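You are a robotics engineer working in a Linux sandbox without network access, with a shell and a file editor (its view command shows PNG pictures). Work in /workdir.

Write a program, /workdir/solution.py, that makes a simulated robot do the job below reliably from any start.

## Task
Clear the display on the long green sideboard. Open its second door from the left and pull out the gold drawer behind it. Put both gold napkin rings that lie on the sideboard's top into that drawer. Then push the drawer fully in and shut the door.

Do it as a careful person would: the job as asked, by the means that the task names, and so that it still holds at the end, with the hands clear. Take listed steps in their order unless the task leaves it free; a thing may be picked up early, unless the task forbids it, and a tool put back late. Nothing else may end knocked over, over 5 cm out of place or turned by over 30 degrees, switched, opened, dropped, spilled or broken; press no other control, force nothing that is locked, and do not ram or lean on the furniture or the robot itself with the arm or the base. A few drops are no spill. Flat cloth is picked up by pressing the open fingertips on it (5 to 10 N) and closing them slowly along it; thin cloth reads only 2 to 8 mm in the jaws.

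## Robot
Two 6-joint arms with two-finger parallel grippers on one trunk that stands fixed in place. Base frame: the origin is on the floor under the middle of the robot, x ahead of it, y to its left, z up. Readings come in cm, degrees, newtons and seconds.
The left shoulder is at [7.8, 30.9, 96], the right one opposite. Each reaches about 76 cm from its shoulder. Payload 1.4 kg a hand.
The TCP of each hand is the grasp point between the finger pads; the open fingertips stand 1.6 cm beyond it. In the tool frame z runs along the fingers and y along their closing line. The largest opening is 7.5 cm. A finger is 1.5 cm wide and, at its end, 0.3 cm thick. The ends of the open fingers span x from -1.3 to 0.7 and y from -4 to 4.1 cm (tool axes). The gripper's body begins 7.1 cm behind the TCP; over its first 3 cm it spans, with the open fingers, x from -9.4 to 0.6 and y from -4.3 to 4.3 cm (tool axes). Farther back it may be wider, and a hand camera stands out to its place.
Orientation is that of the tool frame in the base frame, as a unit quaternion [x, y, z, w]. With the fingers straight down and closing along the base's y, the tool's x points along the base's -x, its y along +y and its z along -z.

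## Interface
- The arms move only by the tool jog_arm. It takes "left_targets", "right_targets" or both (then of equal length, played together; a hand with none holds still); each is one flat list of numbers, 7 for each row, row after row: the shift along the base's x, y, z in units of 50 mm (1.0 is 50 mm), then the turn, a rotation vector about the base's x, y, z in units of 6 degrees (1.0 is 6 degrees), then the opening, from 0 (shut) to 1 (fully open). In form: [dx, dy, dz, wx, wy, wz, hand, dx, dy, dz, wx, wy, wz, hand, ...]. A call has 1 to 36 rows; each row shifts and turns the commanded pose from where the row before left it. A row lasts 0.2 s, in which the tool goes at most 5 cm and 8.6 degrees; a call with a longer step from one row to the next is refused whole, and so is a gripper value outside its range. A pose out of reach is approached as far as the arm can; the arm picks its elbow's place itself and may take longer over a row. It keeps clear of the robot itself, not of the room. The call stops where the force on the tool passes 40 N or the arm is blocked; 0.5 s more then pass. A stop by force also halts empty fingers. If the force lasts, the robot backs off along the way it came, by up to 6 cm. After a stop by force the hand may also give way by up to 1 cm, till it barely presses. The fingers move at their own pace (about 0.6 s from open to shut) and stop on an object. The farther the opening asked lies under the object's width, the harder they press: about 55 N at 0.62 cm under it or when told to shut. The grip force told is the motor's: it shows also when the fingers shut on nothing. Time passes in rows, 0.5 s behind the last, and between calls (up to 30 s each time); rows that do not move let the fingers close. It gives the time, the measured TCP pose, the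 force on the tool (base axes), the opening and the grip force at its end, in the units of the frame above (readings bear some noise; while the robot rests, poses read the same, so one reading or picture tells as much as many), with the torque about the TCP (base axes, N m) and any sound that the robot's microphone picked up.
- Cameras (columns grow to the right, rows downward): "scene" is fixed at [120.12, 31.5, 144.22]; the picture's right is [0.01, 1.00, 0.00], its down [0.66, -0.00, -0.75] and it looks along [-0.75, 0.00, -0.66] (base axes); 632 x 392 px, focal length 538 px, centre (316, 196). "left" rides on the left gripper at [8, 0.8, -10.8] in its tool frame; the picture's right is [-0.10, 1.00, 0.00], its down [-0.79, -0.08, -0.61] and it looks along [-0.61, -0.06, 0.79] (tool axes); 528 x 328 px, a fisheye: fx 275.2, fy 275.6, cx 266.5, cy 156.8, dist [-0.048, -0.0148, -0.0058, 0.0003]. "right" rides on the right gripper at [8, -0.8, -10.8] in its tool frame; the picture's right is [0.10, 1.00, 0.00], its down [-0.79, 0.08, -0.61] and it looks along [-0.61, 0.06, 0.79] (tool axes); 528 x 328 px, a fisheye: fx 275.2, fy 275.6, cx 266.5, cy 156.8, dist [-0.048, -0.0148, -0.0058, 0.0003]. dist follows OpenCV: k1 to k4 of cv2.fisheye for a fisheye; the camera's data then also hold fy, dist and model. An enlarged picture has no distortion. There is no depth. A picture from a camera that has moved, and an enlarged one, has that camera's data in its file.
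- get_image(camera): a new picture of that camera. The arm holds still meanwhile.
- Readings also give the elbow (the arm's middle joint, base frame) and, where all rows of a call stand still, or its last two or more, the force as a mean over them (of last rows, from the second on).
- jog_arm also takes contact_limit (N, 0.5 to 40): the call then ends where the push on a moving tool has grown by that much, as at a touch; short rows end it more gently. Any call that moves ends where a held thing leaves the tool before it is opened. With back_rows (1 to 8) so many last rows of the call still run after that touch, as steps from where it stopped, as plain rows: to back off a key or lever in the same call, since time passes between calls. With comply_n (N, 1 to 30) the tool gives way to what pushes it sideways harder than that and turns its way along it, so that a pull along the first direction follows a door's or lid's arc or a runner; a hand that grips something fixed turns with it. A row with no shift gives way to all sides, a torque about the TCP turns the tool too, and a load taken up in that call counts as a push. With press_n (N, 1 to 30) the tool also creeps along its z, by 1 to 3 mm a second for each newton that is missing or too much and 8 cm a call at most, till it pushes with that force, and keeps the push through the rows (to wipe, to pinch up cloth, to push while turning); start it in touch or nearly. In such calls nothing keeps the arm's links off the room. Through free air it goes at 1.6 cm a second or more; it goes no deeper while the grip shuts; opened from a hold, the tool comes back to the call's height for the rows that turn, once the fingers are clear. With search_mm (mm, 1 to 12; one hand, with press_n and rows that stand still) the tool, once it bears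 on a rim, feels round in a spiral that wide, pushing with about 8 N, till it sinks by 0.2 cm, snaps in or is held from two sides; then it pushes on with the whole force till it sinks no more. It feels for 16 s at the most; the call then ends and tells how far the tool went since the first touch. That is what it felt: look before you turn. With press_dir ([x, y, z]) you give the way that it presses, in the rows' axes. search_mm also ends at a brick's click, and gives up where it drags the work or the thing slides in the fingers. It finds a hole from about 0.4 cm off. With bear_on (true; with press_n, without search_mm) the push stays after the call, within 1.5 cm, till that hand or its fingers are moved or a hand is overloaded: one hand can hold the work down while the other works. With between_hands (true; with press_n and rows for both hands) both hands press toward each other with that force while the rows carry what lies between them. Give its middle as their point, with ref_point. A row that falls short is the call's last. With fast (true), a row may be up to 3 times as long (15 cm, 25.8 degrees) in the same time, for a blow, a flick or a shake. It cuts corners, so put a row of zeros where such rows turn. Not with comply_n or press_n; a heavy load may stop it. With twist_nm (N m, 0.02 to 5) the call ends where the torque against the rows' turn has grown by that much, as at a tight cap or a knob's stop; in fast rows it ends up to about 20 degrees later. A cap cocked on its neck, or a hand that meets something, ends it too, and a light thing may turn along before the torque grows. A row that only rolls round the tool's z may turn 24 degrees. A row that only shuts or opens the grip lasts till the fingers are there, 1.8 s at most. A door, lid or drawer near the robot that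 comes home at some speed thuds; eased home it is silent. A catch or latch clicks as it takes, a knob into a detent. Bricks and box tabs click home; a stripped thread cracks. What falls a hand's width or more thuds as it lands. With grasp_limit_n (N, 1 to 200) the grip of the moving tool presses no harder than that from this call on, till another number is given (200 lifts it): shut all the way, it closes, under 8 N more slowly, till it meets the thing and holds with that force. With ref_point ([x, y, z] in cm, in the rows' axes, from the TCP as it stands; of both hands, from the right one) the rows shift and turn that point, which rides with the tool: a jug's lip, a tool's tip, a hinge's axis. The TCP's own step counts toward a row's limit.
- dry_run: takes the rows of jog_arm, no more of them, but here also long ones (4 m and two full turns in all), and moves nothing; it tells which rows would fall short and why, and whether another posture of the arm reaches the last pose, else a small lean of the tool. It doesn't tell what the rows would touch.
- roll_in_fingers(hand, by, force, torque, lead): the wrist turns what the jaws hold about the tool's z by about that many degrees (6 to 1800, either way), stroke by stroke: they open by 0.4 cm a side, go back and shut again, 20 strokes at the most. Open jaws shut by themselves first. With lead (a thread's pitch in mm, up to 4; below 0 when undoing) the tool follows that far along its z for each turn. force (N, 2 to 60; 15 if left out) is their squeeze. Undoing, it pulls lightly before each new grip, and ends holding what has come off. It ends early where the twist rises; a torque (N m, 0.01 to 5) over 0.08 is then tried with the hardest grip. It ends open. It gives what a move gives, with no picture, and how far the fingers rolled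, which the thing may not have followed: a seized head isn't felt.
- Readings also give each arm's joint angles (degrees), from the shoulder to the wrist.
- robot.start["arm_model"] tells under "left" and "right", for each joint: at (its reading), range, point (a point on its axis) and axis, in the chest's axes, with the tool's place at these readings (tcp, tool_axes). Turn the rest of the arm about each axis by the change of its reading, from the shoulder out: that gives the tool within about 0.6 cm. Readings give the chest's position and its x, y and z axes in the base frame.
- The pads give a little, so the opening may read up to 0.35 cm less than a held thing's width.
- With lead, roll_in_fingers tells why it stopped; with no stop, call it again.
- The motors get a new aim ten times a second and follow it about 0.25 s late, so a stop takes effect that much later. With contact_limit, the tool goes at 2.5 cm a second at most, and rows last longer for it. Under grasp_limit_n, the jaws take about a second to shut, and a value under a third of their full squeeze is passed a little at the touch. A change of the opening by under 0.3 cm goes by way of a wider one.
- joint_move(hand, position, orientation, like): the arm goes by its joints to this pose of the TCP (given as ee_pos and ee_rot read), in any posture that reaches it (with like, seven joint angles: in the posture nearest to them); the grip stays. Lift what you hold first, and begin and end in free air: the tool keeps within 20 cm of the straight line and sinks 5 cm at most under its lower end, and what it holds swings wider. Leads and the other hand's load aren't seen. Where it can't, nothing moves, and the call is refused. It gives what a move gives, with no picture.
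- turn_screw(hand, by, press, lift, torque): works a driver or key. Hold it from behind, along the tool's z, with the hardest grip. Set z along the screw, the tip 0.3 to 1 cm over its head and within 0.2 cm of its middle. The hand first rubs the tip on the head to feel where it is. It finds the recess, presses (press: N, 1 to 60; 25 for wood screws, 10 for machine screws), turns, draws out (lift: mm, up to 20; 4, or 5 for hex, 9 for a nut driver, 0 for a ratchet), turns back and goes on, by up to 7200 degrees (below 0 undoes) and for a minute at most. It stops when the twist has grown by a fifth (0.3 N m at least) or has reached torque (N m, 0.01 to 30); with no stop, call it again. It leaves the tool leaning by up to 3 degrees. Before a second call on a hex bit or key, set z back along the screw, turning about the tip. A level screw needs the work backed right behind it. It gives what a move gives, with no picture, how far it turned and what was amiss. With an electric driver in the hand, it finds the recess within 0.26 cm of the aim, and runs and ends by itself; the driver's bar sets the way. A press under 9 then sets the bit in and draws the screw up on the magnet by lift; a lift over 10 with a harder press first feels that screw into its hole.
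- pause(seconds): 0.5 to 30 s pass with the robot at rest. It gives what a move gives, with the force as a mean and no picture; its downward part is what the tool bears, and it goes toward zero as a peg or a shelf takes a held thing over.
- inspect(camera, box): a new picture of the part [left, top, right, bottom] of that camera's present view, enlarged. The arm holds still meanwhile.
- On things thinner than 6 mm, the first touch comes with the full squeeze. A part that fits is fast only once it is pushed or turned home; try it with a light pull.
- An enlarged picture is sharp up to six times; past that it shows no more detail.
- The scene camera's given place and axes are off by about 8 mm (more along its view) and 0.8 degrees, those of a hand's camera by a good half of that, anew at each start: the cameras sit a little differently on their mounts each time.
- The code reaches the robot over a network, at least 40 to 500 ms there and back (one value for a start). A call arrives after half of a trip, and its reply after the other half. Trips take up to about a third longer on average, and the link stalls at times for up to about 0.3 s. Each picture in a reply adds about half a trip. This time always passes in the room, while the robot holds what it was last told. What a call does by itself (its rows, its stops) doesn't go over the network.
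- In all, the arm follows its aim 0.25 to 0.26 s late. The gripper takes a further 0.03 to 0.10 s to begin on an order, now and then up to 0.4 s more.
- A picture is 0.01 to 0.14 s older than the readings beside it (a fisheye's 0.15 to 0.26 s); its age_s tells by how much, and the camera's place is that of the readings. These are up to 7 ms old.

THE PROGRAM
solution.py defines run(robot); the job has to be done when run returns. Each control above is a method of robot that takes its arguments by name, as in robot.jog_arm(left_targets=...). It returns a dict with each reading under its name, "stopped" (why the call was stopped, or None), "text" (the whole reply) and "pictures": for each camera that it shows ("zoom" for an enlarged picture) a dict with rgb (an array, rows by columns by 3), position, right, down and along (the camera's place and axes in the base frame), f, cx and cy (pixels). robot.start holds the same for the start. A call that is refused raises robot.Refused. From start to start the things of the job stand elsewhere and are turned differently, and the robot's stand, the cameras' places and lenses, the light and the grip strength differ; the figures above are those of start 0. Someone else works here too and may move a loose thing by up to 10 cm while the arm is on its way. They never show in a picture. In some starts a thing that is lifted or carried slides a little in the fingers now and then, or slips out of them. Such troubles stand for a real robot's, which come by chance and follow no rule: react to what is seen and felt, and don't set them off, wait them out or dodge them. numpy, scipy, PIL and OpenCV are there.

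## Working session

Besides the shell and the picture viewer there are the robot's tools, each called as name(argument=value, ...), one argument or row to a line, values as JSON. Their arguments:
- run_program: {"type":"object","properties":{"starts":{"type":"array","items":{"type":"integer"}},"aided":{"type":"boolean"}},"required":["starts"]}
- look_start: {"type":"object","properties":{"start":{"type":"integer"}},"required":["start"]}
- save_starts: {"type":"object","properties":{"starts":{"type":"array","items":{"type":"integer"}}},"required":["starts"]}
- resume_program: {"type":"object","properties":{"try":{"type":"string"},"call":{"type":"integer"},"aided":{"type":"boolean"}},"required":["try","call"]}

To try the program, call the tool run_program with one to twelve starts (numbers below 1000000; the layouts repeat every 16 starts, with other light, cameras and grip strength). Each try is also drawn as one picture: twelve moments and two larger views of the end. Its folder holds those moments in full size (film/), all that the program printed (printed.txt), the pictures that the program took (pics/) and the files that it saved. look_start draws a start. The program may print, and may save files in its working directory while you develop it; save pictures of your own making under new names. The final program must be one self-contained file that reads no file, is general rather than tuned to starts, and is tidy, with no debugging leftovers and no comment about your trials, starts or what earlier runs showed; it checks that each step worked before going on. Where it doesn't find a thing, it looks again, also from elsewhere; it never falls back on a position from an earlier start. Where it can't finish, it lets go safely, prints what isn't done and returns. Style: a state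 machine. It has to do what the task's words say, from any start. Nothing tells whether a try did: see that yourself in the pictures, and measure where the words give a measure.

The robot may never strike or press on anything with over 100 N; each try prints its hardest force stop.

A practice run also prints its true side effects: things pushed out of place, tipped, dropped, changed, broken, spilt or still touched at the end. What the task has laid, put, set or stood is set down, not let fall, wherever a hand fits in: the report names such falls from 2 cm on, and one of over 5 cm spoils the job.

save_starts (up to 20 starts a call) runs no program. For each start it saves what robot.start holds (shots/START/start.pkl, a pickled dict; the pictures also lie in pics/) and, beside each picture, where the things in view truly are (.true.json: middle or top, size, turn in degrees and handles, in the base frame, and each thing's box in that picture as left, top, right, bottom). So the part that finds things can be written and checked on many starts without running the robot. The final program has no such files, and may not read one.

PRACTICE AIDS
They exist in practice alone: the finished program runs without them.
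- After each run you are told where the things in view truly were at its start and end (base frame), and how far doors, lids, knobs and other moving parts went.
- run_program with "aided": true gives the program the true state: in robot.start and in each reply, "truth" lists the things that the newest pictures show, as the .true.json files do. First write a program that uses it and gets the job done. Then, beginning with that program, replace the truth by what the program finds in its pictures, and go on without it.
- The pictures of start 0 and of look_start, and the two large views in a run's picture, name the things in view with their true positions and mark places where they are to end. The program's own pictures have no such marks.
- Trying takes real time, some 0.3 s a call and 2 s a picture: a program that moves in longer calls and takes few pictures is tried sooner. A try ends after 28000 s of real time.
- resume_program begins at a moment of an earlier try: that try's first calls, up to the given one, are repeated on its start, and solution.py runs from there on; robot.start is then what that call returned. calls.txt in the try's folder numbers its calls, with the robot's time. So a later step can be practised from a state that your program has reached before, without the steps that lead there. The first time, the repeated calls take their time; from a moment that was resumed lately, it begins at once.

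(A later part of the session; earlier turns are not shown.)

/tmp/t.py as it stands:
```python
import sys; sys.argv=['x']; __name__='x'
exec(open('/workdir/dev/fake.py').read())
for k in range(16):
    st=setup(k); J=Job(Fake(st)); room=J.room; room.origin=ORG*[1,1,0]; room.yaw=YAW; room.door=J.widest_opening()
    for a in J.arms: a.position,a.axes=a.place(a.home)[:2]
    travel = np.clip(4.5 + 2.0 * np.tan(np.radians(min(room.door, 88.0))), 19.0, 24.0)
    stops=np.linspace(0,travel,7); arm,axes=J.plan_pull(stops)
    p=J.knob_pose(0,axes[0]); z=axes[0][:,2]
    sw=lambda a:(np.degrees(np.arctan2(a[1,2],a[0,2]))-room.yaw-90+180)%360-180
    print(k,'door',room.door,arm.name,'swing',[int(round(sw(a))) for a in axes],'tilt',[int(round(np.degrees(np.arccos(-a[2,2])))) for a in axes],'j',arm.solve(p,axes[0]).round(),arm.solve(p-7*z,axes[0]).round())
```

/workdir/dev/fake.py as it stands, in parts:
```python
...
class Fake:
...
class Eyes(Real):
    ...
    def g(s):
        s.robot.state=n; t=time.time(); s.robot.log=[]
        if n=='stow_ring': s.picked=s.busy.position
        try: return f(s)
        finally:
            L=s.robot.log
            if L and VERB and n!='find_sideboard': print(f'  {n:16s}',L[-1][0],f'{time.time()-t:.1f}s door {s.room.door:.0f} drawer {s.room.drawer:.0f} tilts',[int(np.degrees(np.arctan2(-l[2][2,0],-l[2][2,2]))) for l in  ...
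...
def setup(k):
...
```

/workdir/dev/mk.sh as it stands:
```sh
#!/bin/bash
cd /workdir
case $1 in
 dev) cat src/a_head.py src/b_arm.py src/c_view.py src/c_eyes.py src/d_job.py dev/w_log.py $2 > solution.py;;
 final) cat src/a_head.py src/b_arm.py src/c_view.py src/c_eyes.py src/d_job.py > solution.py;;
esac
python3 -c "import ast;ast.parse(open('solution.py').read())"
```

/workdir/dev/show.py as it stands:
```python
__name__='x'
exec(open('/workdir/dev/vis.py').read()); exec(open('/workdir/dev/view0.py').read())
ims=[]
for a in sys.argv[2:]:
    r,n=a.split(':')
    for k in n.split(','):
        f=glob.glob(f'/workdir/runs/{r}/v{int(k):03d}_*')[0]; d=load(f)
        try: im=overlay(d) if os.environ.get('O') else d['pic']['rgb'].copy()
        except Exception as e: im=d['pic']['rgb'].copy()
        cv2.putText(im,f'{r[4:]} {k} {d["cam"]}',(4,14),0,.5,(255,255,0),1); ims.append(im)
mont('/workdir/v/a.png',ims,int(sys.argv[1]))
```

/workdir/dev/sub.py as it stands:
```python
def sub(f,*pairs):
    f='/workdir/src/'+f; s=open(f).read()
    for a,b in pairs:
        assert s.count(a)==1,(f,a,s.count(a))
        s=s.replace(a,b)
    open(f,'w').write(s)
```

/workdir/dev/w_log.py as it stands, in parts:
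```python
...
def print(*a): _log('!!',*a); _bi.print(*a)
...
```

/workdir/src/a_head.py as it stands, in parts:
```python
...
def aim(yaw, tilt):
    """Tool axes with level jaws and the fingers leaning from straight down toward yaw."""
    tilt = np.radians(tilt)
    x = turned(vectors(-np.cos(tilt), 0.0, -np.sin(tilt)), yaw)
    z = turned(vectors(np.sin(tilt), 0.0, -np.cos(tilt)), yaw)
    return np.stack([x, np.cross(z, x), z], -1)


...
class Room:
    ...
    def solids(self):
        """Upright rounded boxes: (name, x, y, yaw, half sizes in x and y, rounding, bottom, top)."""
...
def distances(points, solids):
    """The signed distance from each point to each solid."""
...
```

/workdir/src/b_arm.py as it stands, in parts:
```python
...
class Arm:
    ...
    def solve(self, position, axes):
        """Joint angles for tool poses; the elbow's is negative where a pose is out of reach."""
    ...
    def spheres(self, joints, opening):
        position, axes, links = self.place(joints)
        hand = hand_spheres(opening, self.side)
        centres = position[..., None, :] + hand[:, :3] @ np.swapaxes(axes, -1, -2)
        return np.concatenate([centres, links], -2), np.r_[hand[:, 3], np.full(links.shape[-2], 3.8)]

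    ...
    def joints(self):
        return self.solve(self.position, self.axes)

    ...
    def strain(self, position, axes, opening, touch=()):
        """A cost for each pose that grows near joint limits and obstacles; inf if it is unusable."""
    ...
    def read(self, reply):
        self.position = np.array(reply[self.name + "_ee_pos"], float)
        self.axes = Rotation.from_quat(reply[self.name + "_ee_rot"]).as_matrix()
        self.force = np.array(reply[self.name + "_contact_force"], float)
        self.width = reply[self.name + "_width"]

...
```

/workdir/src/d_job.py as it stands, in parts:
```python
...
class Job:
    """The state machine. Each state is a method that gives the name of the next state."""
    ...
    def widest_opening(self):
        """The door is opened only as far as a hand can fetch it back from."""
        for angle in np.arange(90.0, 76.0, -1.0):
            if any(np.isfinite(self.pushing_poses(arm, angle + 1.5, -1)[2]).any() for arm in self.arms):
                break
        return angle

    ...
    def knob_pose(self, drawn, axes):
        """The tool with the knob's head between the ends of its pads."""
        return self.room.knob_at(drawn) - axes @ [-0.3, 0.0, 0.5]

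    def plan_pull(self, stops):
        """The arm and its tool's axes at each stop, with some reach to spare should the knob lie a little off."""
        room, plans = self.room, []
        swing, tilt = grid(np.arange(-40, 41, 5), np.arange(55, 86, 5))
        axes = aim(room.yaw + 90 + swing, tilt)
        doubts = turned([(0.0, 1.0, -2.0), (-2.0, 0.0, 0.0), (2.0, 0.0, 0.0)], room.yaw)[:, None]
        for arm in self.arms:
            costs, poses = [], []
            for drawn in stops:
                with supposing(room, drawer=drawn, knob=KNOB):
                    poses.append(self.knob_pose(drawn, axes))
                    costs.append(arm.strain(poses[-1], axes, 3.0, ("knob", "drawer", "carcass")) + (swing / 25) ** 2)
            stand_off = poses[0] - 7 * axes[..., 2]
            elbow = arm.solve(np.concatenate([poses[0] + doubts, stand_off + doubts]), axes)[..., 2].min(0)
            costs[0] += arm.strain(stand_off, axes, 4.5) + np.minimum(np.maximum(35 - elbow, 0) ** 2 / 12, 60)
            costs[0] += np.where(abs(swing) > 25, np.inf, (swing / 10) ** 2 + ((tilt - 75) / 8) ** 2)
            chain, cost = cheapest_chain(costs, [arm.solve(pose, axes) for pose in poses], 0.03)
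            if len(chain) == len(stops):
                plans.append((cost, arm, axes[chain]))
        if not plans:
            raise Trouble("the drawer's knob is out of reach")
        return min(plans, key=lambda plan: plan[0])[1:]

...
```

```bash
cd /workdir && cat > /tmp/e.py <<'E'
exec(open('/workdir/dev/sub.py').read())
sub('d_job.py',
('''            elbow = arm.solve(np.concatenate([poses[0] + doubts, stand_off + doubts]), axes)[..., 2].min(0)
            costs[0] += arm.strain(stand_off, axes, 4.5) + np.minimum(np.maximum(35 - elbow, 0) ** 2 / 12, 60)
''','''            joints = arm.solve(np.concatenate([poses[0] + doubts, stand_off + doubts]), axes)
            lack = np.maximum(np.maximum(35 - joints[..., 2], abs(joints[..., 4]) - 68), 0).max(0)
            costs[0] += arm.strain(stand_off, axes, 4.5) + np.minimum(lack, 25) ** 2 / 5
'''))
E
python3 /tmp/e.py; dev/mk.sh final; python3 /tmp/t.py
```

```text
0 door 82.0 left swing [-15, -15, -15, -15, -15, -20, -25] tilt [85, 85, 85, 85, 85, 85, 85] j [ 22.  93.  56. -64.  53.  -7.] [ 15.  87.  71. -71.  60.  -9.]
1 door 90.0 left swing [0, 0, 0, 0, -5, -10, -15] tilt [80, 80, 80, 80, 80, 80, 80] j [ -9.  85.  68. -60.  53. -13.] [-16.  78.  82. -64.  60. -17.]
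2 door 90.0 right swing [0, 0, 0, 0, 0, 0, 0] tilt [80, 75, 70, 65, 60, 60, 55] j [ 39.  91.  53. -58.   6.  -1.] [ 38.  81.  80. -74.   7.  -1.]
3 door 90.0 right swing [0, 0, 0, 0, 0, 0, 0] tilt [80, 75, 70, 65, 60, 55, 55] j [ 32.  86.  69. -68.  13.  -2.] [ 30.  79.  91. -83.  15.  -3.]
4 door 90.0 right swing [0, 0, 0, 0, 0, 0, 0] tilt [80, 75, 70, 65, 60, 55, 55] j [ 32.  86.  69. -68.  13.  -2.] [ 30.  79.  91. -83.  15.  -3.]
5 door 90.0 left swing [0, 0, 0, 0, -5, -10, -15] tilt [80, 80, 80, 80, 80, 80, 80] j [ -9.  85.  68. -60.  53. -13.] [-16.  78.  82. -64.  60. -17.]
6 door 90.0 left swing [-10, -10, -10, -15, -20, -25, -30] tilt [85, 85, 85, 85, 85, 85, 85] j [-24.  91.  59. -65.  58.  -8.] [-31.  86.  72. -70.  66. -11.]
7 door 90.0 left swing [-10, -10, -10, -15, -20, -25, -30] tilt [85, 85, 85, 85, 85, 85, 85] j [-24.  91.  59. -65.  58.  -8.] [-31.  86.  72. -70.  66. -11.]
8 door 90.0 left swing [-5, -5, -5, -10, -15, -20, -25] tilt [80, 80, 80, 80, 80, 80, 80] j [-16.  85.  67. -58.  55. -15.] [-24.  78.  80. -61.  62. -19.]
9 door 90.0 left swing [-20, -20, -20, -25, -30, -35, -40] tilt [85, 85, 85, 85, 85, 85, 85] j [  5.  84.  87. -84.  64. -10.] [ -4.  80.  96. -82.  74. -17.]
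10 door 90.0 right swing [20, 15, 15, 15, 15, 15, 15] tilt [85, 80, 75, 70, 65, 60, 55] j [ 26. 101.  34. -54.  -6.   1.] [ 27.  89.  67. -74.  -7.   1.]
11 door 90.0 left swing [0, 0, 0, -5, -10, -15, -20] tilt [80, 80, 80, 80, 80, 80, 80] j [-14.  82.  77. -64.  58. -16.] [-22.  76.  89. -64.  65. -22.]
12 door 90.0 left swing [-5, -5, -5, -10, -15, -20, -25] tilt [80, 80, 80, 80, 80, 80, 80] j [-16.  85.  67. -58.  55. -15.] [-24.  78.  80. -61.  62. -19.]
13 door 90.0 left swing [-10, -10, -10, -15, -20, -25, -30] tilt [85, 85, 85, 85, 85, 85, 85] j [-24.  91.  59. -65.  58.  -8.] [-31.  86.  72. -70.  66. -11.]
14 door 90.0 left swing [-5, -5, -5, -10, -15, -20, -25] tilt [80, 80, 80, 80, 80, 80, 80] j [-16.  85.  67. -58.  55. -15.] [-24.  78.  80. -61.  62. -19.]
15 door 90.0 right swing [0, 0, 0, 0, 0, 0, 0] tilt [80, 75, 70, 65, 60, 60, 55] j [ 39.  91.  53. -58.   6.  -1.] [ 38.  81.  80. -74.   7.  -1.]
```

```bash
cd /workdir && sed -i 's/for pose in poses\], 0.03)/for pose in poses], 0.015)/' src/d_job.py && dev/mk.sh final && python3 /tmp/t.py
```

```text
0 door 82.0 left swing [-10, -10, -10, -15, -20, -20, -25] tilt [85, 85, 85, 85, 85, 85, 85] j [ 21.  94.  51. -59.  59.  -8.] [ 14.  88.  65. -64.  66. -11.]
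1 door 90.0 left swing [0, 0, 0, 0, -5, -10, -15] tilt [80, 80, 80, 80, 80, 80, 80] j [ -9.  85.  68. -60.  53. -13.] [-16.  78.  82. -64.  60. -17.]
2 door 90.0 right swing [0, 0, 0, 0, 0, 0, 0] tilt [80, 75, 70, 65, 60, 55, 55] j [ 39.  91.  53. -58.   6.  -1.] [ 38.  81.  80. -74.   7.  -1.]
3 door 90.0 right swing [0, 0, 0, 0, 0, 0, 0] tilt [80, 75, 70, 65, 60, 55, 55] j [ 32.  86.  69. -68.  13.  -2.] [ 30.  79.  91. -83.  15.  -3.]
4 door 90.0 right swing [0, 0, 0, 0, 0, 0, 0] tilt [80, 75, 70, 65, 60, 55, 55] j [ 32.  86.  69. -68.  13.  -2.] [ 30.  79.  91. -83.  15.  -3.]
5 door 90.0 left swing [0, 0, 0, 0, -5, -10, -15] tilt [80, 80, 80, 80, 80, 80, 80] j [ -9.  85.  68. -60.  53. -13.] [-16.  78.  82. -64.  60. -17.]
6 door 90.0 left swing [-10, -10, -10, -15, -20, -25, -30] tilt [85, 85, 85, 85, 85, 85, 85] j [-24.  91.  59. -65.  58.  -8.] [-31.  86.  72. -70.  66. -11.]
7 door 90.0 left swing [-10, -10, -10, -15, -20, -25, -30] tilt [85, 85, 85, 85, 85, 85, 85] j [-24.  91.  59. -65.  58.  -8.] [-31.  86.  72. -70.  66. -11.]
8 door 90.0 left swing [-5, -5, -5, -10, -15, -20, -25] tilt [80, 80, 80, 80, 80, 80, 80] j [-16.  85.  67. -58.  55. -15.] [-24.  78.  80. -61.  62. -19.]
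9 door 90.0 left swing [-20, -20, -20, -25, -30, -35, -40] tilt [85, 85, 85, 85, 85, 85, 85] j [  5.  84.  87. -84.  64. -10.] [ -4.  80.  96. -82.  74. -17.]
10 door 90.0 right swing [20, 10, 5, 0, 0, 0, 0] tilt [85, 80, 75, 75, 75, 75, 75] j [ 26. 101.  34. -54.  -6.   1.] [ 27.  89.  67. -74.  -7.   1.]
11 door 90.0 left swing [0, 0, 0, -5, -10, -15, -20] tilt [80, 80, 80, 80, 80, 80, 80] j [-14.  82.  77. -64.  58. -16.] [-22.  76.  89. -64.  65. -22.]
12 door 90.0 left swing [-5, -5, -5, -10, -15, -20, -25] tilt [80, 80, 80, 80, 80, 80, 80] j [-16.  85.  67. -58.  55. -15.] [-24.  78.  80. -61.  62. -19.]
13 door 90.0 left swing [-10, -10, -10, -15, -20, -25, -30] tilt [85, 85, 85, 85, 85, 85, 85] j [-24.  91.  59. -65.  58.  -8.] [-31.  86.  72. -70.  66. -11.]
14 door 90.0 left swing [-5, -5, -5, -10, -15, -20, -25] tilt [80, 80, 80, 80, 80, 80, 80] j [-16.  85.  67. -58.  55. -15.] [-24.  78.  80. -61.  62. -19.]
15 door 90.0 right swing [0, 0, 0, 0, 0, 0, 0] tilt [80, 75, 70, 65, 60, 55, 55] j [ 39.  91.  53. -58.   6.  -1.] [ 38.  81.  80. -74.   7.  -1.]
```

```bash
cd /workdir && cat > /tmp/t2.py <<'E'
import sys; sys.argv=['x']; __name__='x'
exec(open('/workdir/dev/fake.py').read())
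for k,a in((10,1),(9,0),(0,0)):
    st=setup(k); J=Job(Fake(st)); room=J.room; room.origin=ORG*[1,1,0]; room.yaw=YAW; room.door=J.widest_opening(); arm=J.arms[a]
    sw=np.arange(-25,26,5)
    print(k,sw)
    for t in range(60,90,5):
        ax=aim(room.yaw+90+sw,t+0*sw); p=J.knob_pose(0,ax)
        print(t,arm.strain(p,ax,3.0,("knob", "drawer", "carcass")),arm.strain(p-7*ax[...,2],ax,4.5))
    j=arm.solve(p,ax)[7]
    for t in (70,85):
        ax=aim(room.yaw+90+(15 if k==10 else -10),t); j=arm.solve(J.knob_pose(0,ax),ax)
        c,r=arm.spheres(j,3.0); S=room.solids(); g=distances(c,S)-r[:,None]
        print(t,j,[(S[i][0],int(g[:,i].argmin()),round(float(g[:,i].min()),1)) for i in np.argsort(g.min(0))[:7]])
E
python3 /tmp/t2.py
```

```text
10 [-25 -20 -15 -10  -5   0   5  10  15  20  25]
60 [inf inf inf inf inf inf inf inf inf inf inf] [inf 5.8 0.6 0.2 0.  0.  0.  0.2 0.5 1.1 2.1]
65 [inf inf inf inf inf inf inf inf inf inf inf] [inf 1.6 0.  0.  0.  0.  0.  0.  0.  0.3 1. ]
70 [inf inf inf inf inf inf inf inf inf inf inf] [inf 0.5 0.  0.  0.  0.  0.  0.  0.  0.  0.2]
75 [inf inf inf inf inf inf inf inf inf inf inf] [inf 0.3 0.  0.  0.  0.  0.  0.  0.  0.  0. ]
80 [ inf  inf  inf  inf 10.8  7.2  7.3  inf  inf  inf  inf] [inf 0.5 0.  0.  0.  0.  0.  0.  0.  0.  0. ]
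85 [inf inf inf inf inf 6.4 5.5 5.8 6.5 7.3 inf] [inf 3.4 0.  0.  0.  0.  0.  0.  0.  0.  0. ]
70 [ 27.2  93.4  34.1 -30.9 -11.4   4.2] [('top', 13, -0.7), ('drawer', 8, -0.3), ('knob', 8, 0.3), ('carcass', 8, 0.7), ('drawer floor', 0, 1.6), ('robot', 41, 5.5), ('vase', 10, 13.6)]
85 [ 27.6 101.8  32.2 -52.7 -12.6   1.1] [('drawer', 8, -0.1), ('knob', 8, 0.3), ('top', 12, 0.5), ('carcass', 8, 0.9), ('drawer floor', 0, 1.8), ('robot', 41, 3.6), ('door', 45, 11.6)]
9 [-25 -20 -15 -10  -5   0   5  10  15  20  25]
60 [inf inf inf inf inf inf inf inf inf inf inf] [2.1 1.1 0.5 0.2 0.  0.  0.  0.3 inf inf inf]
65 [inf inf inf inf inf inf inf inf inf inf inf] [1.  0.3 0.1 0.2 0.3 0.3 0.3 1.  inf inf inf]
70 [inf inf inf inf inf inf inf inf inf inf inf] [0.2 0.1 0.4 0.7 0.9 0.9 1.1 inf inf inf inf]
75 [inf inf inf inf inf inf inf inf inf inf inf] [0.1 0.5 1.1 1.6 1.9 1.8 inf inf inf inf inf]
80 [ inf  inf  inf  inf  9.3  9.1 10.2  inf  inf  inf  inf] [0.5 1.1 2.  2.8 3.2 inf inf inf inf inf inf]
85 [inf 8.3 7.5 7.5 inf inf inf inf inf inf inf] [inf 2.1 2.9 inf inf inf inf inf inf inf inf]
70 [  6.6  70.2  83.5 -25.7  64.2 -48.9] [('top', 28, -0.6), ('drawer', 24, -0.1), ('knob', 24, 0.4), ('carcass', 24, 0.9), ('drawer floor', 16, 1.7), ('robot', 41, 10.9), ('vase', 25, 14.4)]
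85 [  4.   83.1  81.  -68.   75.1 -19.3] [('drawer', 24, -0.0), ('knob', 24, 0.4), ('top', 28, 0.6), ('carcass', 24, 1.0), ('drawer floor', 16, 1.8), ('robot', 41, 8.2), ('vase', 24, 14.4)]
0 [-25 -20 -15 -10  -5   0   5  10  15  20  25]
60 [inf inf inf inf inf inf inf inf inf inf inf] [2.1 1.1 0.5 0.2 0.  0.  0.1 inf inf inf inf]
65 [inf inf inf inf inf inf inf inf inf inf inf] [1.  0.3 0.  0.  0.  0.  0.2 inf inf inf inf]
70 [inf inf inf inf inf inf inf inf inf inf inf] [0.2 0.  0.  0.  0.1 0.4 0.7 inf inf inf inf]
75 [inf inf inf inf inf inf inf inf inf inf inf] [0.  0.  0.  0.1 0.4 0.9 1.5 inf inf inf inf]
80 [inf inf inf inf 7.2 6.7 8.5 inf inf inf inf] [0.  0.  0.  0.2 0.8 1.7 2.6 inf inf inf inf]
85 [ inf  7.3  6.5  5.6  5.   4.9  6.9 12.5  inf  inf  inf] [0.6 0.1 0.  0.4 1.2 2.4 inf inf inf inf inf]
70 [ 22.8  82.9  54.8 -27.6  52.1 -27.9] [('top', 28, -0.6), ('drawer', 24, -0.1), ('knob', 24, 0.4), ('carcass', 24, 0.9), ('drawer floor', 16, 1.7), ('robot', 41, 8.0), ('vase', 25, 14.4)]
85 [ 20.9  94.   50.6 -58.6  58.7  -8.3] [('drawer', 24, -0.0), ('knob', 24, 0.4), ('top', 28, 0.6), ('carcass', 24, 1.0), ('drawer floor', 16, 1.8), ('robot', 41, 5.5), ('vase', 24, 14.4)]
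```

```bash
cd /workdir && sed -i 's/for pose in poses\], 0.015)/for pose in poses], 0.03)/' src/d_job.py && dev/mk.sh dev && python3 dev/fake.py 10 9 2 0 2>&1 | tail
```

```text
start 10 The job is done.
start 9 The job is done.
start 2 The job is done.
start 0 The job is done.
```

run_program(
  starts=[42,10,41,34],
  aided=true,
)

```text
start 42: the program ran to its end; ended at 422 s after 192 calls; force stops 1, the hardest at 40 N; side effects: none; picture: runs/022_start42/film.png
truly, at the start (base frame, cm): second sideboard door middle [66.7, -2.3, 48.4], turned to 0.0 degrees (shut 0.0, open 100.0); napkin ring middle [73.6, 2.0, 77.2], turned 128.0 degrees; napkin ring middle [78.8, 27.2, 77.2], turned -45.0 degrees
truly, at the end (base frame, cm): second sideboard door middle [66.7, -2.3, 48.4], turned to -0.0 degrees (shut 0.0, open 100.0); coaster drawer middle [89.8, -0.9, 64.8], slid to -0.0 (shut 0.0, open 28.0); napkin ring middle [80.2, 1.2, 65.2], turned 150.0 degrees; napkin ring middle [83.0, -6.1, 65.2], turned -95.0 degrees
truly, parts that move: second sideboard door turns from 0 (shut) to 100 (open) degrees: 0 at the start, 0 to 89.3 on the way, -0 at the end; first sideboard door turns from 0 (shut) to 108 (open) degrees: 0 at the start, 0 to 0 on the way, 0 at the end; coaster drawer slides from 0 (shut) to 280 (open) mm: 0 at the start, 0 to 214.6 on the way, -0 at the end; napkin drawer slides from 0 (shut) to 280 (open) mm: 0 at the start, 0 to 0 on the way, 0 at the end; left lamp price tag turns from -2 (shut) to 150 (open) degrees: -0 at the start, -0 to -0 on the way, -0 at the end; third sideboard door turns from 0 (shut) to 100 (open) degrees: 0 at the start, 0 to 0 on the way, 0 at the end
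pull_drawer: the fingers missed the knob
pull_drawer: the fingers missed the knob
pull_drawer: the fingers missed the knob
pull_drawer: the fingers missed the knob
The job is done.

start 10: the program ran to its end; ended at 328 s after 160 calls; force stops 0; side effects: none; picture: runs/022_start10/film.png
truly, at the start (base frame, cm): second sideboard door middle [66.7, -2.3, 48.4], turned to 0.0 degrees (shut 0.0, open 100.0); napkin ring middle [73.6, 2.0, 77.2], turned 128.0 degrees; napkin ring middle [78.8, 27.2, 77.2], turned -45.0 degrees
truly, at the end (base frame, cm): second sideboard door middle [66.7, -2.3, 48.4], turned to -0.0 degrees (shut 0.0, open 100.0); coaster drawer middle [89.8, -0.9, 64.8], slid to -0.0 (shut 0.0, open 28.0); napkin ring middle [82.7, 1.2, 65.2], turned 150.0 degrees; napkin ring middle [84.3, -6.8, 65.2], turned -103.0 degrees
truly, parts that move: second sideboard door turns from 0 (shut) to 100 (open) degrees: 0 at the start, 0 to 89.8 on the way, -0 at the end; first sideboard door turns from 0 (shut) to 108 (open) degrees: 0 at the start, 0 to 0 on the way, 0 at the end; napkin drawer slides from 0 (shut) to 280 (open) mm: 0 at the start, 0 to 0 on the way, 0 at the end; coaster drawer slides from 0 (shut) to 280 (open) mm: 0 at the start, 0 to 221.8 on the way, -0 at the end; left lamp price tag turns from -2 (shut) to 150 (open) degrees: -0 at the start, -0 to -0 on the way, -0 at the end; third sideboard door turns from 0 (shut) to 100 (open) degrees: 0 at the start, 0 to 0 on the way, 0 at the end
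pull_drawer: the fingers missed the knob
The job is done.

start 41: the program ran to its end; ended at 288 s after 141 calls; force stops 0; side effects: none; picture: runs/022_start41/film.png
truly, at the start (base frame, cm): second sideboard door middle [52.3, 46.7, 48.4], turned to 0.0 degrees (shut 0.0, open 100.0); napkin ring middle [35.1, 61.0, 77.2], turned 141.0 degrees; napkin ring middle [26.6, 64.3, 77.2], turned 42.0 degrees; left lamp price tag middle [10.5, 71.2, 111.6], turned to -0.0 degrees (shut -2.0, open 150.0); small marble obelisk middle [17.2, 67.0, 80.5], turned 0.0 degrees; left marble lamp middle [4.8, 71.2, 114.3], turned 0.0 degrees
truly, at the end (base frame, cm): second sideboard door middle [52.3, 46.7, 48.4], turned to -0.0 degrees (shut 0.0, open 100.0); small marble obelisk middle [17.2, 67.0, 80.5], turned 0.0 degrees; left marble lamp middle [4.8, 71.2, 114.3], turned 0.0 degrees; left lamp price tag middle [10.5, 71.2, 111.6], turned to -0.0 degrees (shut -2.0, open 150.0)
truly, parts that move: second sideboard door turns from 0 (shut) to 100 (open) degrees: 0 at the start, 0 to 87.4 on the way, -0 at the end; left lamp price tag turns from -2 (shut) to 150 (open) degrees: -0 at the start, -0 to -0 on the way, -0 at the end; first sideboard door turns from 0 (shut) to 108 (open) degrees: 0 at the start, 0 to 0 on the way, 0 at the end; coaster drawer slides from 0 (shut) to 280 (open) mm: 0 at the start, 0 to 220.5 on the way, 0.6 at the end; napkin drawer slides from 0 (shut) to 280 (open) mm: 0 at the start, 0 to 0 on the way, 0 at the end
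The job is done.

start 34: the program ran to its end; ended at 328 s after 142 calls; force stops 1, the hardest at 40 N; side effects: none; picture: runs/022_start34/film.png
truly, at the start (base frame, cm): second sideboard door middle [55.8, 10.1, 48.4], turned to 0.0 degrees (shut 0.0, open 100.0); napkin ring middle [55.2, 29.1, 77.2], turned 59.0 degrees; napkin ring middle [37.4, 38.0, 77.2], turned -140.0 degrees; small marble obelisk middle [51.8, 42.9, 80.5], turned -45.0 degrees; left lamp price tag middle [43.7, 57.0, 111.6], turned to -0.0 degrees (shut -2.0, open 150.0); left marble lamp middle [39.6, 61.1, 114.3], turned -45.0 degrees
truly, at the end (base frame, cm): second sideboard door middle [55.8, 10.1, 48.4], turned to -0.0 degrees (shut 0.0, open 100.0); coaster drawer middle [71.2, 27.5, 64.8], slid to -0.0 (shut 0.0, open 28.0); napkin ring middle [63.4, 25.2, 65.2], turned 28.0 degrees; napkin ring middle [68.7, 21.8, 65.2], turned 159.0 degrees; left marble lamp middle [39.6, 61.1, 114.3], turned -45.0 degrees; left lamp price tag middle [43.7, 57.0, 111.6], turned to -0.0 degrees (shut -2.0, open 150.0); small marble obelisk middle [51.8, 42.9, 80.5], turned -45.0 degrees; marble coaster middle [54.4, 33.2, 64.4], turned -45.0 degrees
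truly, parts that move: second sideboard door turns from 0 (shut) to 100 (open) degrees: 0 at the start, 0 to 85.5 on the way, -0 at the end; left lamp price tag turns from -2 (shut) to 150 (open) degrees: -0 at the start, -0 to -0 on the way, -0 at the end; first sideboard door turns from 0 (shut) to 108 (open) degrees: 0 at the start, 0 to 0 on the way, 0 at the end; coaster drawer slides from 0 (shut) to 280 (open) mm: 0 at the start, 0 to 248.1 on the way, -0 at the end; napkin drawer slides from 0 (shut) to 280 (open) mm: 0 at the start, 0 to 0 on the way, 0 at the end; left marble lamp knob turns from 0 (shut) to 90 (open) degrees: 90 at the start, 90 to 90 on the way, 90 at the end
pull_drawer: the right arm was stopped (stopped in row 4 (right hand): the force on the tool passed its limit at 40 N (the readings are from after the stop); the commanded pose is now the measured one)
The job is done.
```

```bash
cd /workdir && for r in 022_start42 022_start10 022_start41 022_start34; do echo "### $r"; awk '/== pull_drawer/{p=1} /== find_rings/{p=0} p' runs/$r/log.txt | sed -E 's/  +/ /g; s/\[ /[/g' | cut -c1-170; done
```

```text
### 022_start42
== pull_drawer #35
 #36 88s l n=18 [-13.5 -38.8 96.9] lag [0.2 0.3 -0. ] F [-0. 3. 1.] w 7.47 t3 e102 
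 #38 101s r n=50 [23.3 -1.7 68. ] lag [0.1 0.3 0.9] F [1. -1. -1.] w 4.5 t86 e69 
 -- measure_knob #40 [20.99 5.66 64.55] 
 #41 105s r n=5 [22. 2. 65.5] lag [-0.3 0.2 0.9] F [2. -6. 7.] w 4.5 t86 e49 
 #42 106s r n=1 [22.3 1.8 64.4] lag [-0.4 0.1 0.6] F [1. -6. 6.] w 4.5 t85 e47 
 -- measure_knob #44 [20.99 5.76 64.35] 
 #45 110s r n=3 [21.5 4.3 64.2] lag [-0.4 0.3 0.8] F [1. -3. 3.] w 4.5 t86 e32 
 #46 111s r n=4 [21. 5.4 63.1] lag [0. 0. 0.] F [0. -0. -0.] w 3.6 t84 e16 ['stopped in row 4 (right hand): the force on the tool passed its limit at 40 N (the readings a
 #47 112s r n=1 [21.4 4.9 63.3] lag [0.3 -0.6 -0.7] F [2. -6. 1.] w 3.6 t84 e24 
 #48 114s r n=1 [21.2 5.2 63.6] lag [0.4 -0.8 -1.1] F [1. -5. 3.] w 3.6 t84 e23 
 #49 115s r n=3 [21.2 5.2 63.7] lag [0.3 -0.8 -1. ] F [1. -0. -3.] w 0.0 t84 e24 
 end pull_drawer cpu 1.1 door 90.5 drawer 0.0 true [89.3, -0.0]
!! pull_drawer: the fingers missed the knob
 #50 118s r n=7 [24.1 -1.7 63.8] lag [0.5 -0.3 -0.7] F [-1. 5. -7.] w 0.0 t83 e63 
== pull_drawer #50
 #51 120s r n=1 [24. -1.5 64.4] lag [0.4 -0.2 -0.3] F [1. 0. -0.] w 4.46 t84 e63 
 -- measure_knob #53 [20.65 5.63 64.28] 
 #54 123s r n=4 [22.1 2.2 65.4] lag [0.1 0.3 1. ] F [5. -7. 8.] w 4.46 t86 e48 
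 #55 124s r n=1 [22. 1.9 64.3] lag [0.1 0.3 0.9] F [3. -5. 7.] w 4.46 t86 e46 
 -- measure_knob #57 [20.7 5.53 64.25] 
 #58 128s r n=3 [21.1 4. 64.3] lag [-0.1 0.4 1.1] F [1. -1. 3.] w 4.46 t86 e32 
 #59 129s r n=1 [21.2 4. 64.2] lag [-0.2 0.5 1.2] F [1. -1. 3.] w 4.46 t86 e32 
 #60 131s r n=4 [20.7 5.2 63.1] lag [-0.1 0.1 0.2] F [-2. 4. -3.] w 3.56 t85 e15 
 #61 132s r n=1 [21. 4.6 62.9] lag [0.2 -0.6 -0.8] F [-0. -0. -2.] w 3.56 t84 e22 
 #62 133s r n=1 [20.9 5.2 63.5] lag [0.2 -0.7 -1.2] F [-2. 1. -5.] w 3.56 t84 e20 
 #63 135s r n=3 [20.9 5.2 63.5] lag [0.2 -0.7 -1.2] F [-1. -0. -3.] w 0.0 t84 e20 
 end pull_drawer cpu 0.3 door 90.5 drawer 0.0 true [89.3, 0.0]
!! pull_drawer: the fingers missed the knob
 #64 137s r n=7 [23.9 -2. 62.8] lag [0.6 -0.7 -1.4] F [-0. 1. -2.] w 0.0 t83 e61 
== pull_drawer #64
 #65 139s r n=1 [23.6 -1.7 63.9] lag [0.3 -0.2 -0.7] F [-1. 3. -4.] w 4.5 t84 e61 
 -- measure_knob #67 [20.75 5.15 64.1 ] 
 #68 143s r n=4 [22.1 1.6 65.3] lag [-0.1 0.2 1.2] F [3. -3. 4.] w 4.5 t86 e49 
 #69 144s r n=1 [22.1 1.3 64.1] lag [-0. 0.1 1. ] F [2. -5. 6.] w 4.5 t86 e48 
 -- measure_knob #71 [20.7 5.62 64.28] 
 #72 147s r n=3 [21.1 4. 64.4] lag [-0.3 0.2 1.3] F [0. -3. 4.] w 4.5 t86 e32 
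 #73 148s r n=1 [21.3 4. 64. ] lag [-0.3 0.2 1.2] F [0. -4. 3.] w 4.5 t86 e31 
 #74 150s r n=4 [20.8 5.5 64. ] lag [-0.3 0.3 1.1] F [-4. 5. -4.] w 3.6 t86 e16 
 #75 152s r n=3 [21. 5.1 63.1] lag [-0.1 -0.1 0.3] F [0. 0. 2.] w 0.0 t85 e18 
 end pull_drawer cpu 0.4 door 90.5 drawer 0.0 true [89.3, 0.0]
!! pull_drawer: the fingers missed the knob
 #76 154s r n=6 [24.1 -2.3 62.4] lag [0.8 -0.8 -1.3] F [0. 2. -4.] w 0.0 t83 e61 
== pull_drawer #76
 #77 155s r n=1 [23.8 -1.6 64.5] lag [0.5 -0.2 -0.2] F [-1. 4. -8.] w 4.43 t85 e62 
 -- measure_knob #79 [20.76 5.32 64.21] 
 #80 159s r n=4 [22.2 1.7 65.3] lag [0.1 0.2 1.1] F [3. -5. 6.] w 4.43 t86 e49 
 #81 160s r n=1 [22.1 1.6 64.4] lag [0.1 0.3 1.1] F [4. -8. 8.] w 4.43 t86 e47 
 -- measure_knob #83 [20.76 5.51 64.24] 
 #84 164s r n=3 [21.2 3.9 64.3] lag [-0.1 0.2 1.2] F [3. -6. 6.] w 4.43 t86 e33 
 #85 165s r n=1 [21.3 3.9 64.1] lag [-0.1 0.2 1.2] F [1. -4. 3.] w 4.43 t86 e32 
 #86 167s r n=4 [20.6 5.3 63.7] lag [-0.3 0.2 0.8] F [-3. 7. -4.] w 3.63 t86 e16 
 #87 168s r n=3 [20.8 5. 63. ] lag [-0.1 -0.1 0.1] F [-1. 1. -2.] w 0.0 t85 e17 
 end pull_drawer cpu 0.4 door 90.5 drawer 0.0 true [89.3, 0.0]
!! pull_drawer: the fingers missed the knob
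 #88 171s r n=6 [23.9 -2.4 62.3] lag [0.7 -0.9 -1.3] F [-0. -0. -3.] w 0.0 t83 e61 
== pull_drawer #88
 #89 172s r n=1 [23.6 -1.8 64.3] lag [0.2 -0.3 -0.3] F [-1. 3. -4.] w 4.5 t84 e63 
 -- measure_knob #91 [20.7 5.47 64.27] 
 #92 176s r n=4 [22. 1.7 65.4] lag [-0. 0. 1.1] F [2. -5. 6.] w 4.5 t86 e49 
 #93 177s r n=1 [22.1 1.7 64.4] lag [-0. 0.1 1.1] F [3. -7. 6.] w 4.5 t86 e46 
 -- measure_knob #95 [20.9 5.84 64.39] 
 #96 181s r n=3 [21.3 4.4 64.4] lag [-0.2 0.2 1.2] F [1. -5. 5.] w 4.5 t86 e31 
 #97 183s r n=4 [21. 5.3 63.3] lag [-0.1 -0.3 0. ] F [-3. 5. -6.] w 3.6 t85 e17 
 #98 184s r n=1 [21.5 4.7 62.7] lag [0.3 -0.9 -1.3] F [-1. 0. -2.] w 3.6 t84 e23 
 #99 185s r n=2 [21. 5.7 64.4] lag [0.2 -0.6 -0.9] F [-1. 1. -4.] w 3.6 t85 e21 
 #100 187s r n=3 [21. 5.7 64.5] lag [0.2 -0.5 -0.8] F [0. 2. -1.] w 1.67 t85 e21 
 #101 194s r n=31 [21.3 -17.1 65.9] lag [0.5 0.8 0.3] F [-0. 6. -6.] w 1.67 t57 e99 
 #102 196s r n=3 [20.9 -17.7 65.7] lag [0.2 0.1 0.1] F [-1. 3. -4.] w 4.5 t56 e99 
 #103 197s r n=4 [21.7 -19.8 68.8] lag [0.2 -0.1 -0. ] F [-2. 2. -6.] w 4.5 t55 e107 
 -- measure_knob #105 [21.17 -15.76 65.53] 
 #106 202s r n=6 [21.4 -19.2 78. ] lag [0. -0.2 0.1] F [-2. 3. -3.] w 4.5 t56 e110 
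 end pull_drawer cpu 0.4 door 90.5 drawer 22.8 true [89.3, 21.45]
== pull_drawer #106
 #107 204s r n=6 [22.3 -13.1 81.2] lag [-0.1 -0. 0.8] F [4. -5. -0.] w 7.47 t21 e48 
 -- survey #109 [[(([16.1, 11. , 74.5]), 'flat')], []] orn [([-10., 23.])] co [([37., -3.])] TRUE [([17.5, 9.7, 77.2]), ([-7.7, 14.9, 77.2])]
 end pull_drawer cpu 0.7 door 90.5 drawer 22.8 true [89.3, 21.45]
### 022_start10
== pull_drawer #35
 #36 76s l n=18 [-13.7 -38.4 96.9] lag [0.2 0.6 -0. ] F [-0. 3. 2.] w 7.45 t3 e101 
 #38 89s r n=57 [23.7 -1.6 67.5] lag [0.5 0.3 0.3] F [2. -5. 6.] w 4.51 t86 e68 
 -- measure_knob #40 [20.92 5.7 64.49] 
 #41 92s r n=5 [22. 2.1 65.3] lag [-0.3 0.2 0.8] F [3. -7. 7.] w 4.51 t86 e47 
 #42 93s r n=1 [22.4 1.9 64.3] lag [-0.2 0.1 0.5] F [2. -5. 4.] w 4.51 t85 e46 
 -- measure_knob #44 [20.97 5.8 64.35] 
 #45 96s r n=3 [21.6 4.3 64.2] lag [-0.3 0.3 0.7] F [-0. -3. 1.] w 4.51 t86 e31 
 #46 97s r n=4 [21.1 5.5 63.9] lag [0. 0. 0.] F [-2. 4. -2.] w 3.61 t86 e17 ['stopped in row 4 (right hand): the force on the tool changed']
 #47 99s r n=3 [21.3 5. 63.1] lag [0.3 -0.5 -0.8] F [-0. 1. -2.] w 0.0 t85 e20 
 end pull_drawer cpu 0.7 door 90.5 drawer 0.0 true [89.8, -0.0]
!! pull_drawer: the fingers missed the knob
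 #48 101s r n=7 [24.5 -2.5 61.8] lag [0.8 -0.9 -1.9] F [-0. 3. -6.] w 0.0 t82 e61 
== pull_drawer #48
 #49 102s r n=1 [24.3 -1.9 63.1] lag [0.8 -0.7 -1.6] F [-1. 3. -4.] w 4.48 t83 e62 
 -- measure_knob #51 [20.76 5.2 63.98] 
 #52 105s r n=4 [22.5 1.4 64. ] lag [0.4 0. 0. ] F [2. -5. 6.] w 4.48 t85 e48 
 #53 106s r n=1 [22.2 1.5 64.2] lag [0.4 0. 0.1] F [1. -1. 1.] w 4.48 t85 e47 
 -- measure_knob #55 [20.71 5.54 64.26] 
 #56 108s r n=3 [21.1 3.9 64.3] lag [0.1 -0.1 0.2] F [3. -6. 7.] w 4.48 t85 e33 
 #57 109s r n=1 [21.2 3.9 64. ] lag [0.1 -0.1 0.1] F [2. -4. 4.] w 4.48 t85 e32 
 #58 110s r n=4 [20.8 5.3 63.2] lag [0.2 -0.3 -0.6] F [-1. 2. 1.] w 3.58 t84 e15 
 #59 111s r n=1 [21.2 4.3 62. ] lag [0.7 -1.4 -2.6] F [-0. -0. -2.] w 3.58 t82 e22 
 #60 112s r n=2 [20.6 5.7 64.5] lag [0.4 -0.9 -1.9] F [-0. -2. 0.] w 3.58 t83 e20 
 #61 114s r n=3 [20.8 5.8 64.6] lag [0.7 -0.8 -1.7] F [-2. 3. 0.] w 1.68 t83 e20 
 #62 120s r n=31 [21.1 -17.6 65.9] lag [0.9 0.2 -0.7] F [3. 2. -4.] w 1.71 t55 e99 
 #63 122s r n=3 [21. -18. 65.7] lag [0.7 -0.2 -1. ] F [-1. 2. -4.] w 4.51 t54 e99 
 #64 123s r n=4 [21.4 -19.9 69.1] lag [0.4 -0.3 -1. ] F [-1. 2. -6.] w 4.51 t54 e106 
 -- measure_knob #66 [21.05 -15.81 65.36] 
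 #67 126s r n=6 [21.3 -19.3 78.4] lag [0.4 -0.7 -1.1] F [-0. 1. -2.] w 4.51 t53 e108 
 end pull_drawer cpu 0.5 door 90.5 drawer 21.3 true [89.8, 22.17]
== pull_drawer #67
 #68 128s r n=6 [22.4 -12.7 80.3] lag [0.1 -0.4 -0.1] F [-1. 2. 0.] w 7.5 t20 e45 
 -- survey #70 [[(([16.3, 10.6, 74.6]), 'flat')], []] orn [([-10., 23.])] co [([37., -4.])] TRUE [([17.6, 9.7, 77.2]), ([-7.6, 14.9, 77.2])]
 end pull_drawer cpu 0.2 door 90.5 drawer 21.3 true [89.8, 22.17]
### 022_start41
== pull_drawer #43
 #44 82s l n=17 [18.3 -2.2 67.4] lag [0.2 -0.2 0.2] F [-0. 1. -1.] w 4.5 t85 e97 
 -- measure_knob #46 [21.18 6.06 65.65] 
 #47 85s l n=5 [19.8 2. 66.1] lag [0. -0.3 0.4] F [-1. -1. 5.] w 4.5 t85 e90 
 #48 86s l n=1 [19.8 2.2 65.7] lag [0. -0.3 0.3] F [-1. -1. 4.] w 4.5 t85 e89 
 -- measure_knob #50 [21.34 6.03 65.55] 
 #51 89s l n=3 [20.9 4.4 65.6] lag [0.2 -0.2 0.5] F [-2. -2. 6.] w 4.5 t85 e86 
 #52 90s l n=4 [21.5 5.4 65.4] lag [0.1 -1. 0.5] F [-5. -4. 6.] w 3.6 t85 e84 
 #53 91s l n=3 [21.3 5.7 65.3] lag [-0.1 -0.7 0.4] F [-3. -4. 4.] w 1.67 t85 e84 
 #54 98s l n=31 [21.2 -16.8 65.4] lag [0.2 1.3 0.5] F [4. 2. 0.] w 1.84 t86 e88 
 #55 100s l n=3 [21.1 -18.2 65.4] lag [0.2 -0.1 0.5] F [1. -1. 1.] w 4.54 t85 e88 
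 #56 101s l n=4 [18.7 -20.5 65. ] lag [-0.2 0.2 -0.3] F [1. 1. -4.] w 4.54 t85 e92 
 -- measure_knob #58 [22.43 -15.11 66.29] 
 #59 104s l n=5 [18.5 -20.3 72.4] lag [-0.1 -0.1 -0.3] F [3. 2. -6.] w 4.54 t85 e104 
 end pull_drawer cpu 0.4 door 87.5 drawer 22.5 true [87.4, 22.03]
== pull_drawer #59
 #60 109s l n=21 [20.5 -7.6 82.2] lag [-0.1 -0.2 0.5] F [-2. 0. -0.] w 7.5 t1 e59 
 -- survey #62 [[(([-2.8, 21.8, 77.5]), 'flat')], []] orn [([-13., 23.])] co [([4., -3.])] TRUE [([5. , 17.6, 77.2]), ([-3.5, 20.8, 77.2])]
 end pull_drawer cpu 0.4 door 87.5 drawer 22.5 true [87.4, 22.03]
### 022_start34
== pull_drawer #37
 #38 97s r n=33 [20.9 -2.7 66.7] lag [0.2 -0.4 -1.1] F [2. 2. -5.] w 4.51 t79 e80 
 -- measure_knob #40 [21.02 4.15 69.37] 
 #41 100s r n=4 [21.2 -0.5 68.8] lag [0.1 -0.6 -1. ] F [-0. -1. -2.] w 4.51 t79 e76 
 #42 101s r n=1 [21.2 0.1 69.6] lag [0.3 -0.6 -1. ] F [-0. -2. -3.] w 4.51 t79 e76 
 -- measure_knob #44 [21.1 5.06 69.46] 
 #45 104s r n=4 [21.4 3. 71.8] lag [0. 0. 0.] F [0. 1. 0.] w 4.51 t81 e69 ['stopped in row 4 (right hand): the force on the tool passed its limit at 40 N (the readings ar
 end pull_drawer cpu 0.4 door 90.0 drawer 0.0 true [85.5, 0.0]
!! pull_drawer: the right arm was stopped (stopped in row 4 (right hand): the force on the tool passed its limit at 40 N (the readings are from after the stop); the comma
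 #46 106s r n=6 [21.1 -4.2 71.8] lag [-0.3 -0.3 -1.1] F [-1. 3. -5.] w 4.51 t80 e92 
== pull_drawer #46
 #47 110s r n=14 [20.7 -2.6 69.6] lag [-0.4 -0.2 -0.8] F [1. 4. -6.] w 4.51 t79 e84 
 -- measure_knob #49 [21.43 4.91 69.6 ] 
 #50 113s r n=4 [21.2 1. 70.4] lag [-0.2 0.1 0.4] F [0. -5. 4.] w 4.51 t80 e74 
 #51 114s r n=1 [21.3 1. 70.2] lag [-0.3 0.2 0.6] F [-1. -2. 3.] w 4.51 t80 e74 
 -- measure_knob #53 [21.42 5.13 69.29] 
 #54 117s r n=3 [21.5 3.4 69.6] lag [-0.1 0.1 0.7] F [0. -9. 7.] w 4.51 t81 e64 
 #55 118s r n=1 [21.4 3.5 69.2] lag [-0.1 0.2 0.6] F [0. -2. 2.] w 4.51 t81 e63 
 #56 120s r n=4 [21.4 4.5 68.8] lag [0. 0. 0.] F [0. -3. 2.] w 3.59 t81 e58 ['stopped in row 4 (right hand): the force on the tool changed']
 #57 121s r n=3 [21.2 4.5 68.9] lag [-0.2 -0. 0. ] F [0. -4. 2.] w 1.73 t81 e58 
 #58 128s r n=31 [21.6 -19.7 68.4] lag [0.2 -0.2 -1. ] F [0. 4. -9.] w 1.73 t54 e122 
 #59 130s r n=3 [21.4 -19.7 68.4] lag [-0. -0.3 -1. ] F [-1. 2. -6.] w 4.54 t53 e122 
 #60 131s r n=4 [21.2 -22.6 69.9] lag [-0.1 -0.1 -0.5] F [-2. 2. -3.] w 4.54 t54 e130 
 -- measure_knob #62 [21.66 -19.11 68.51] 
 #63 135s r n=5 [21.3 -22.3 77.8] lag [0.1 0.3 -0.1] F [-1. 2. -4.] w 4.54 t55 e134 
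 end pull_drawer cpu 0.6 door 90.0 drawer 24.2 true [85.5, 24.81]
== pull_drawer #63
 #64 139s r n=16 [20.4 -10.9 81.7] lag [-0.1 0.2 0.4] F [-2. -15. -0.] w 7.51 t10 e33 
 -- survey #66 [[(([-9.9, 8.8, 79.7]), 'flat')], []] orn [([-5., 24.])] co [([5., -5.]), ([38., -4.])] TRUE [([10.2, 15.2, 77.2]), ([-8.6, 8.7, 77.2])]
 end pull_drawer cpu 0.6 door 90.0 drawer 24.2 true [85.5, 24.81]
```

```bash
cd /workdir && python3 dev/show.py 2 022_start34:44,49 022_start42:44,57 && grep -n "^4[2-6]\b\|^ *4[2-6][:. ]" runs/022_start34/calls.txt | cut -c1-400; head -3 runs/022_start34/calls.txt | cut -c1-300
```

```text
42:42 101.4 s jog_arm
43:43 102.6 s pause
44:44 102.8 s get_image
45:45 104.5 s jog_arm
46:46 106.4 s jog_arm
1 1.2 s pause
2 1.4 s get_image
3 5.4 s jog_arm
```

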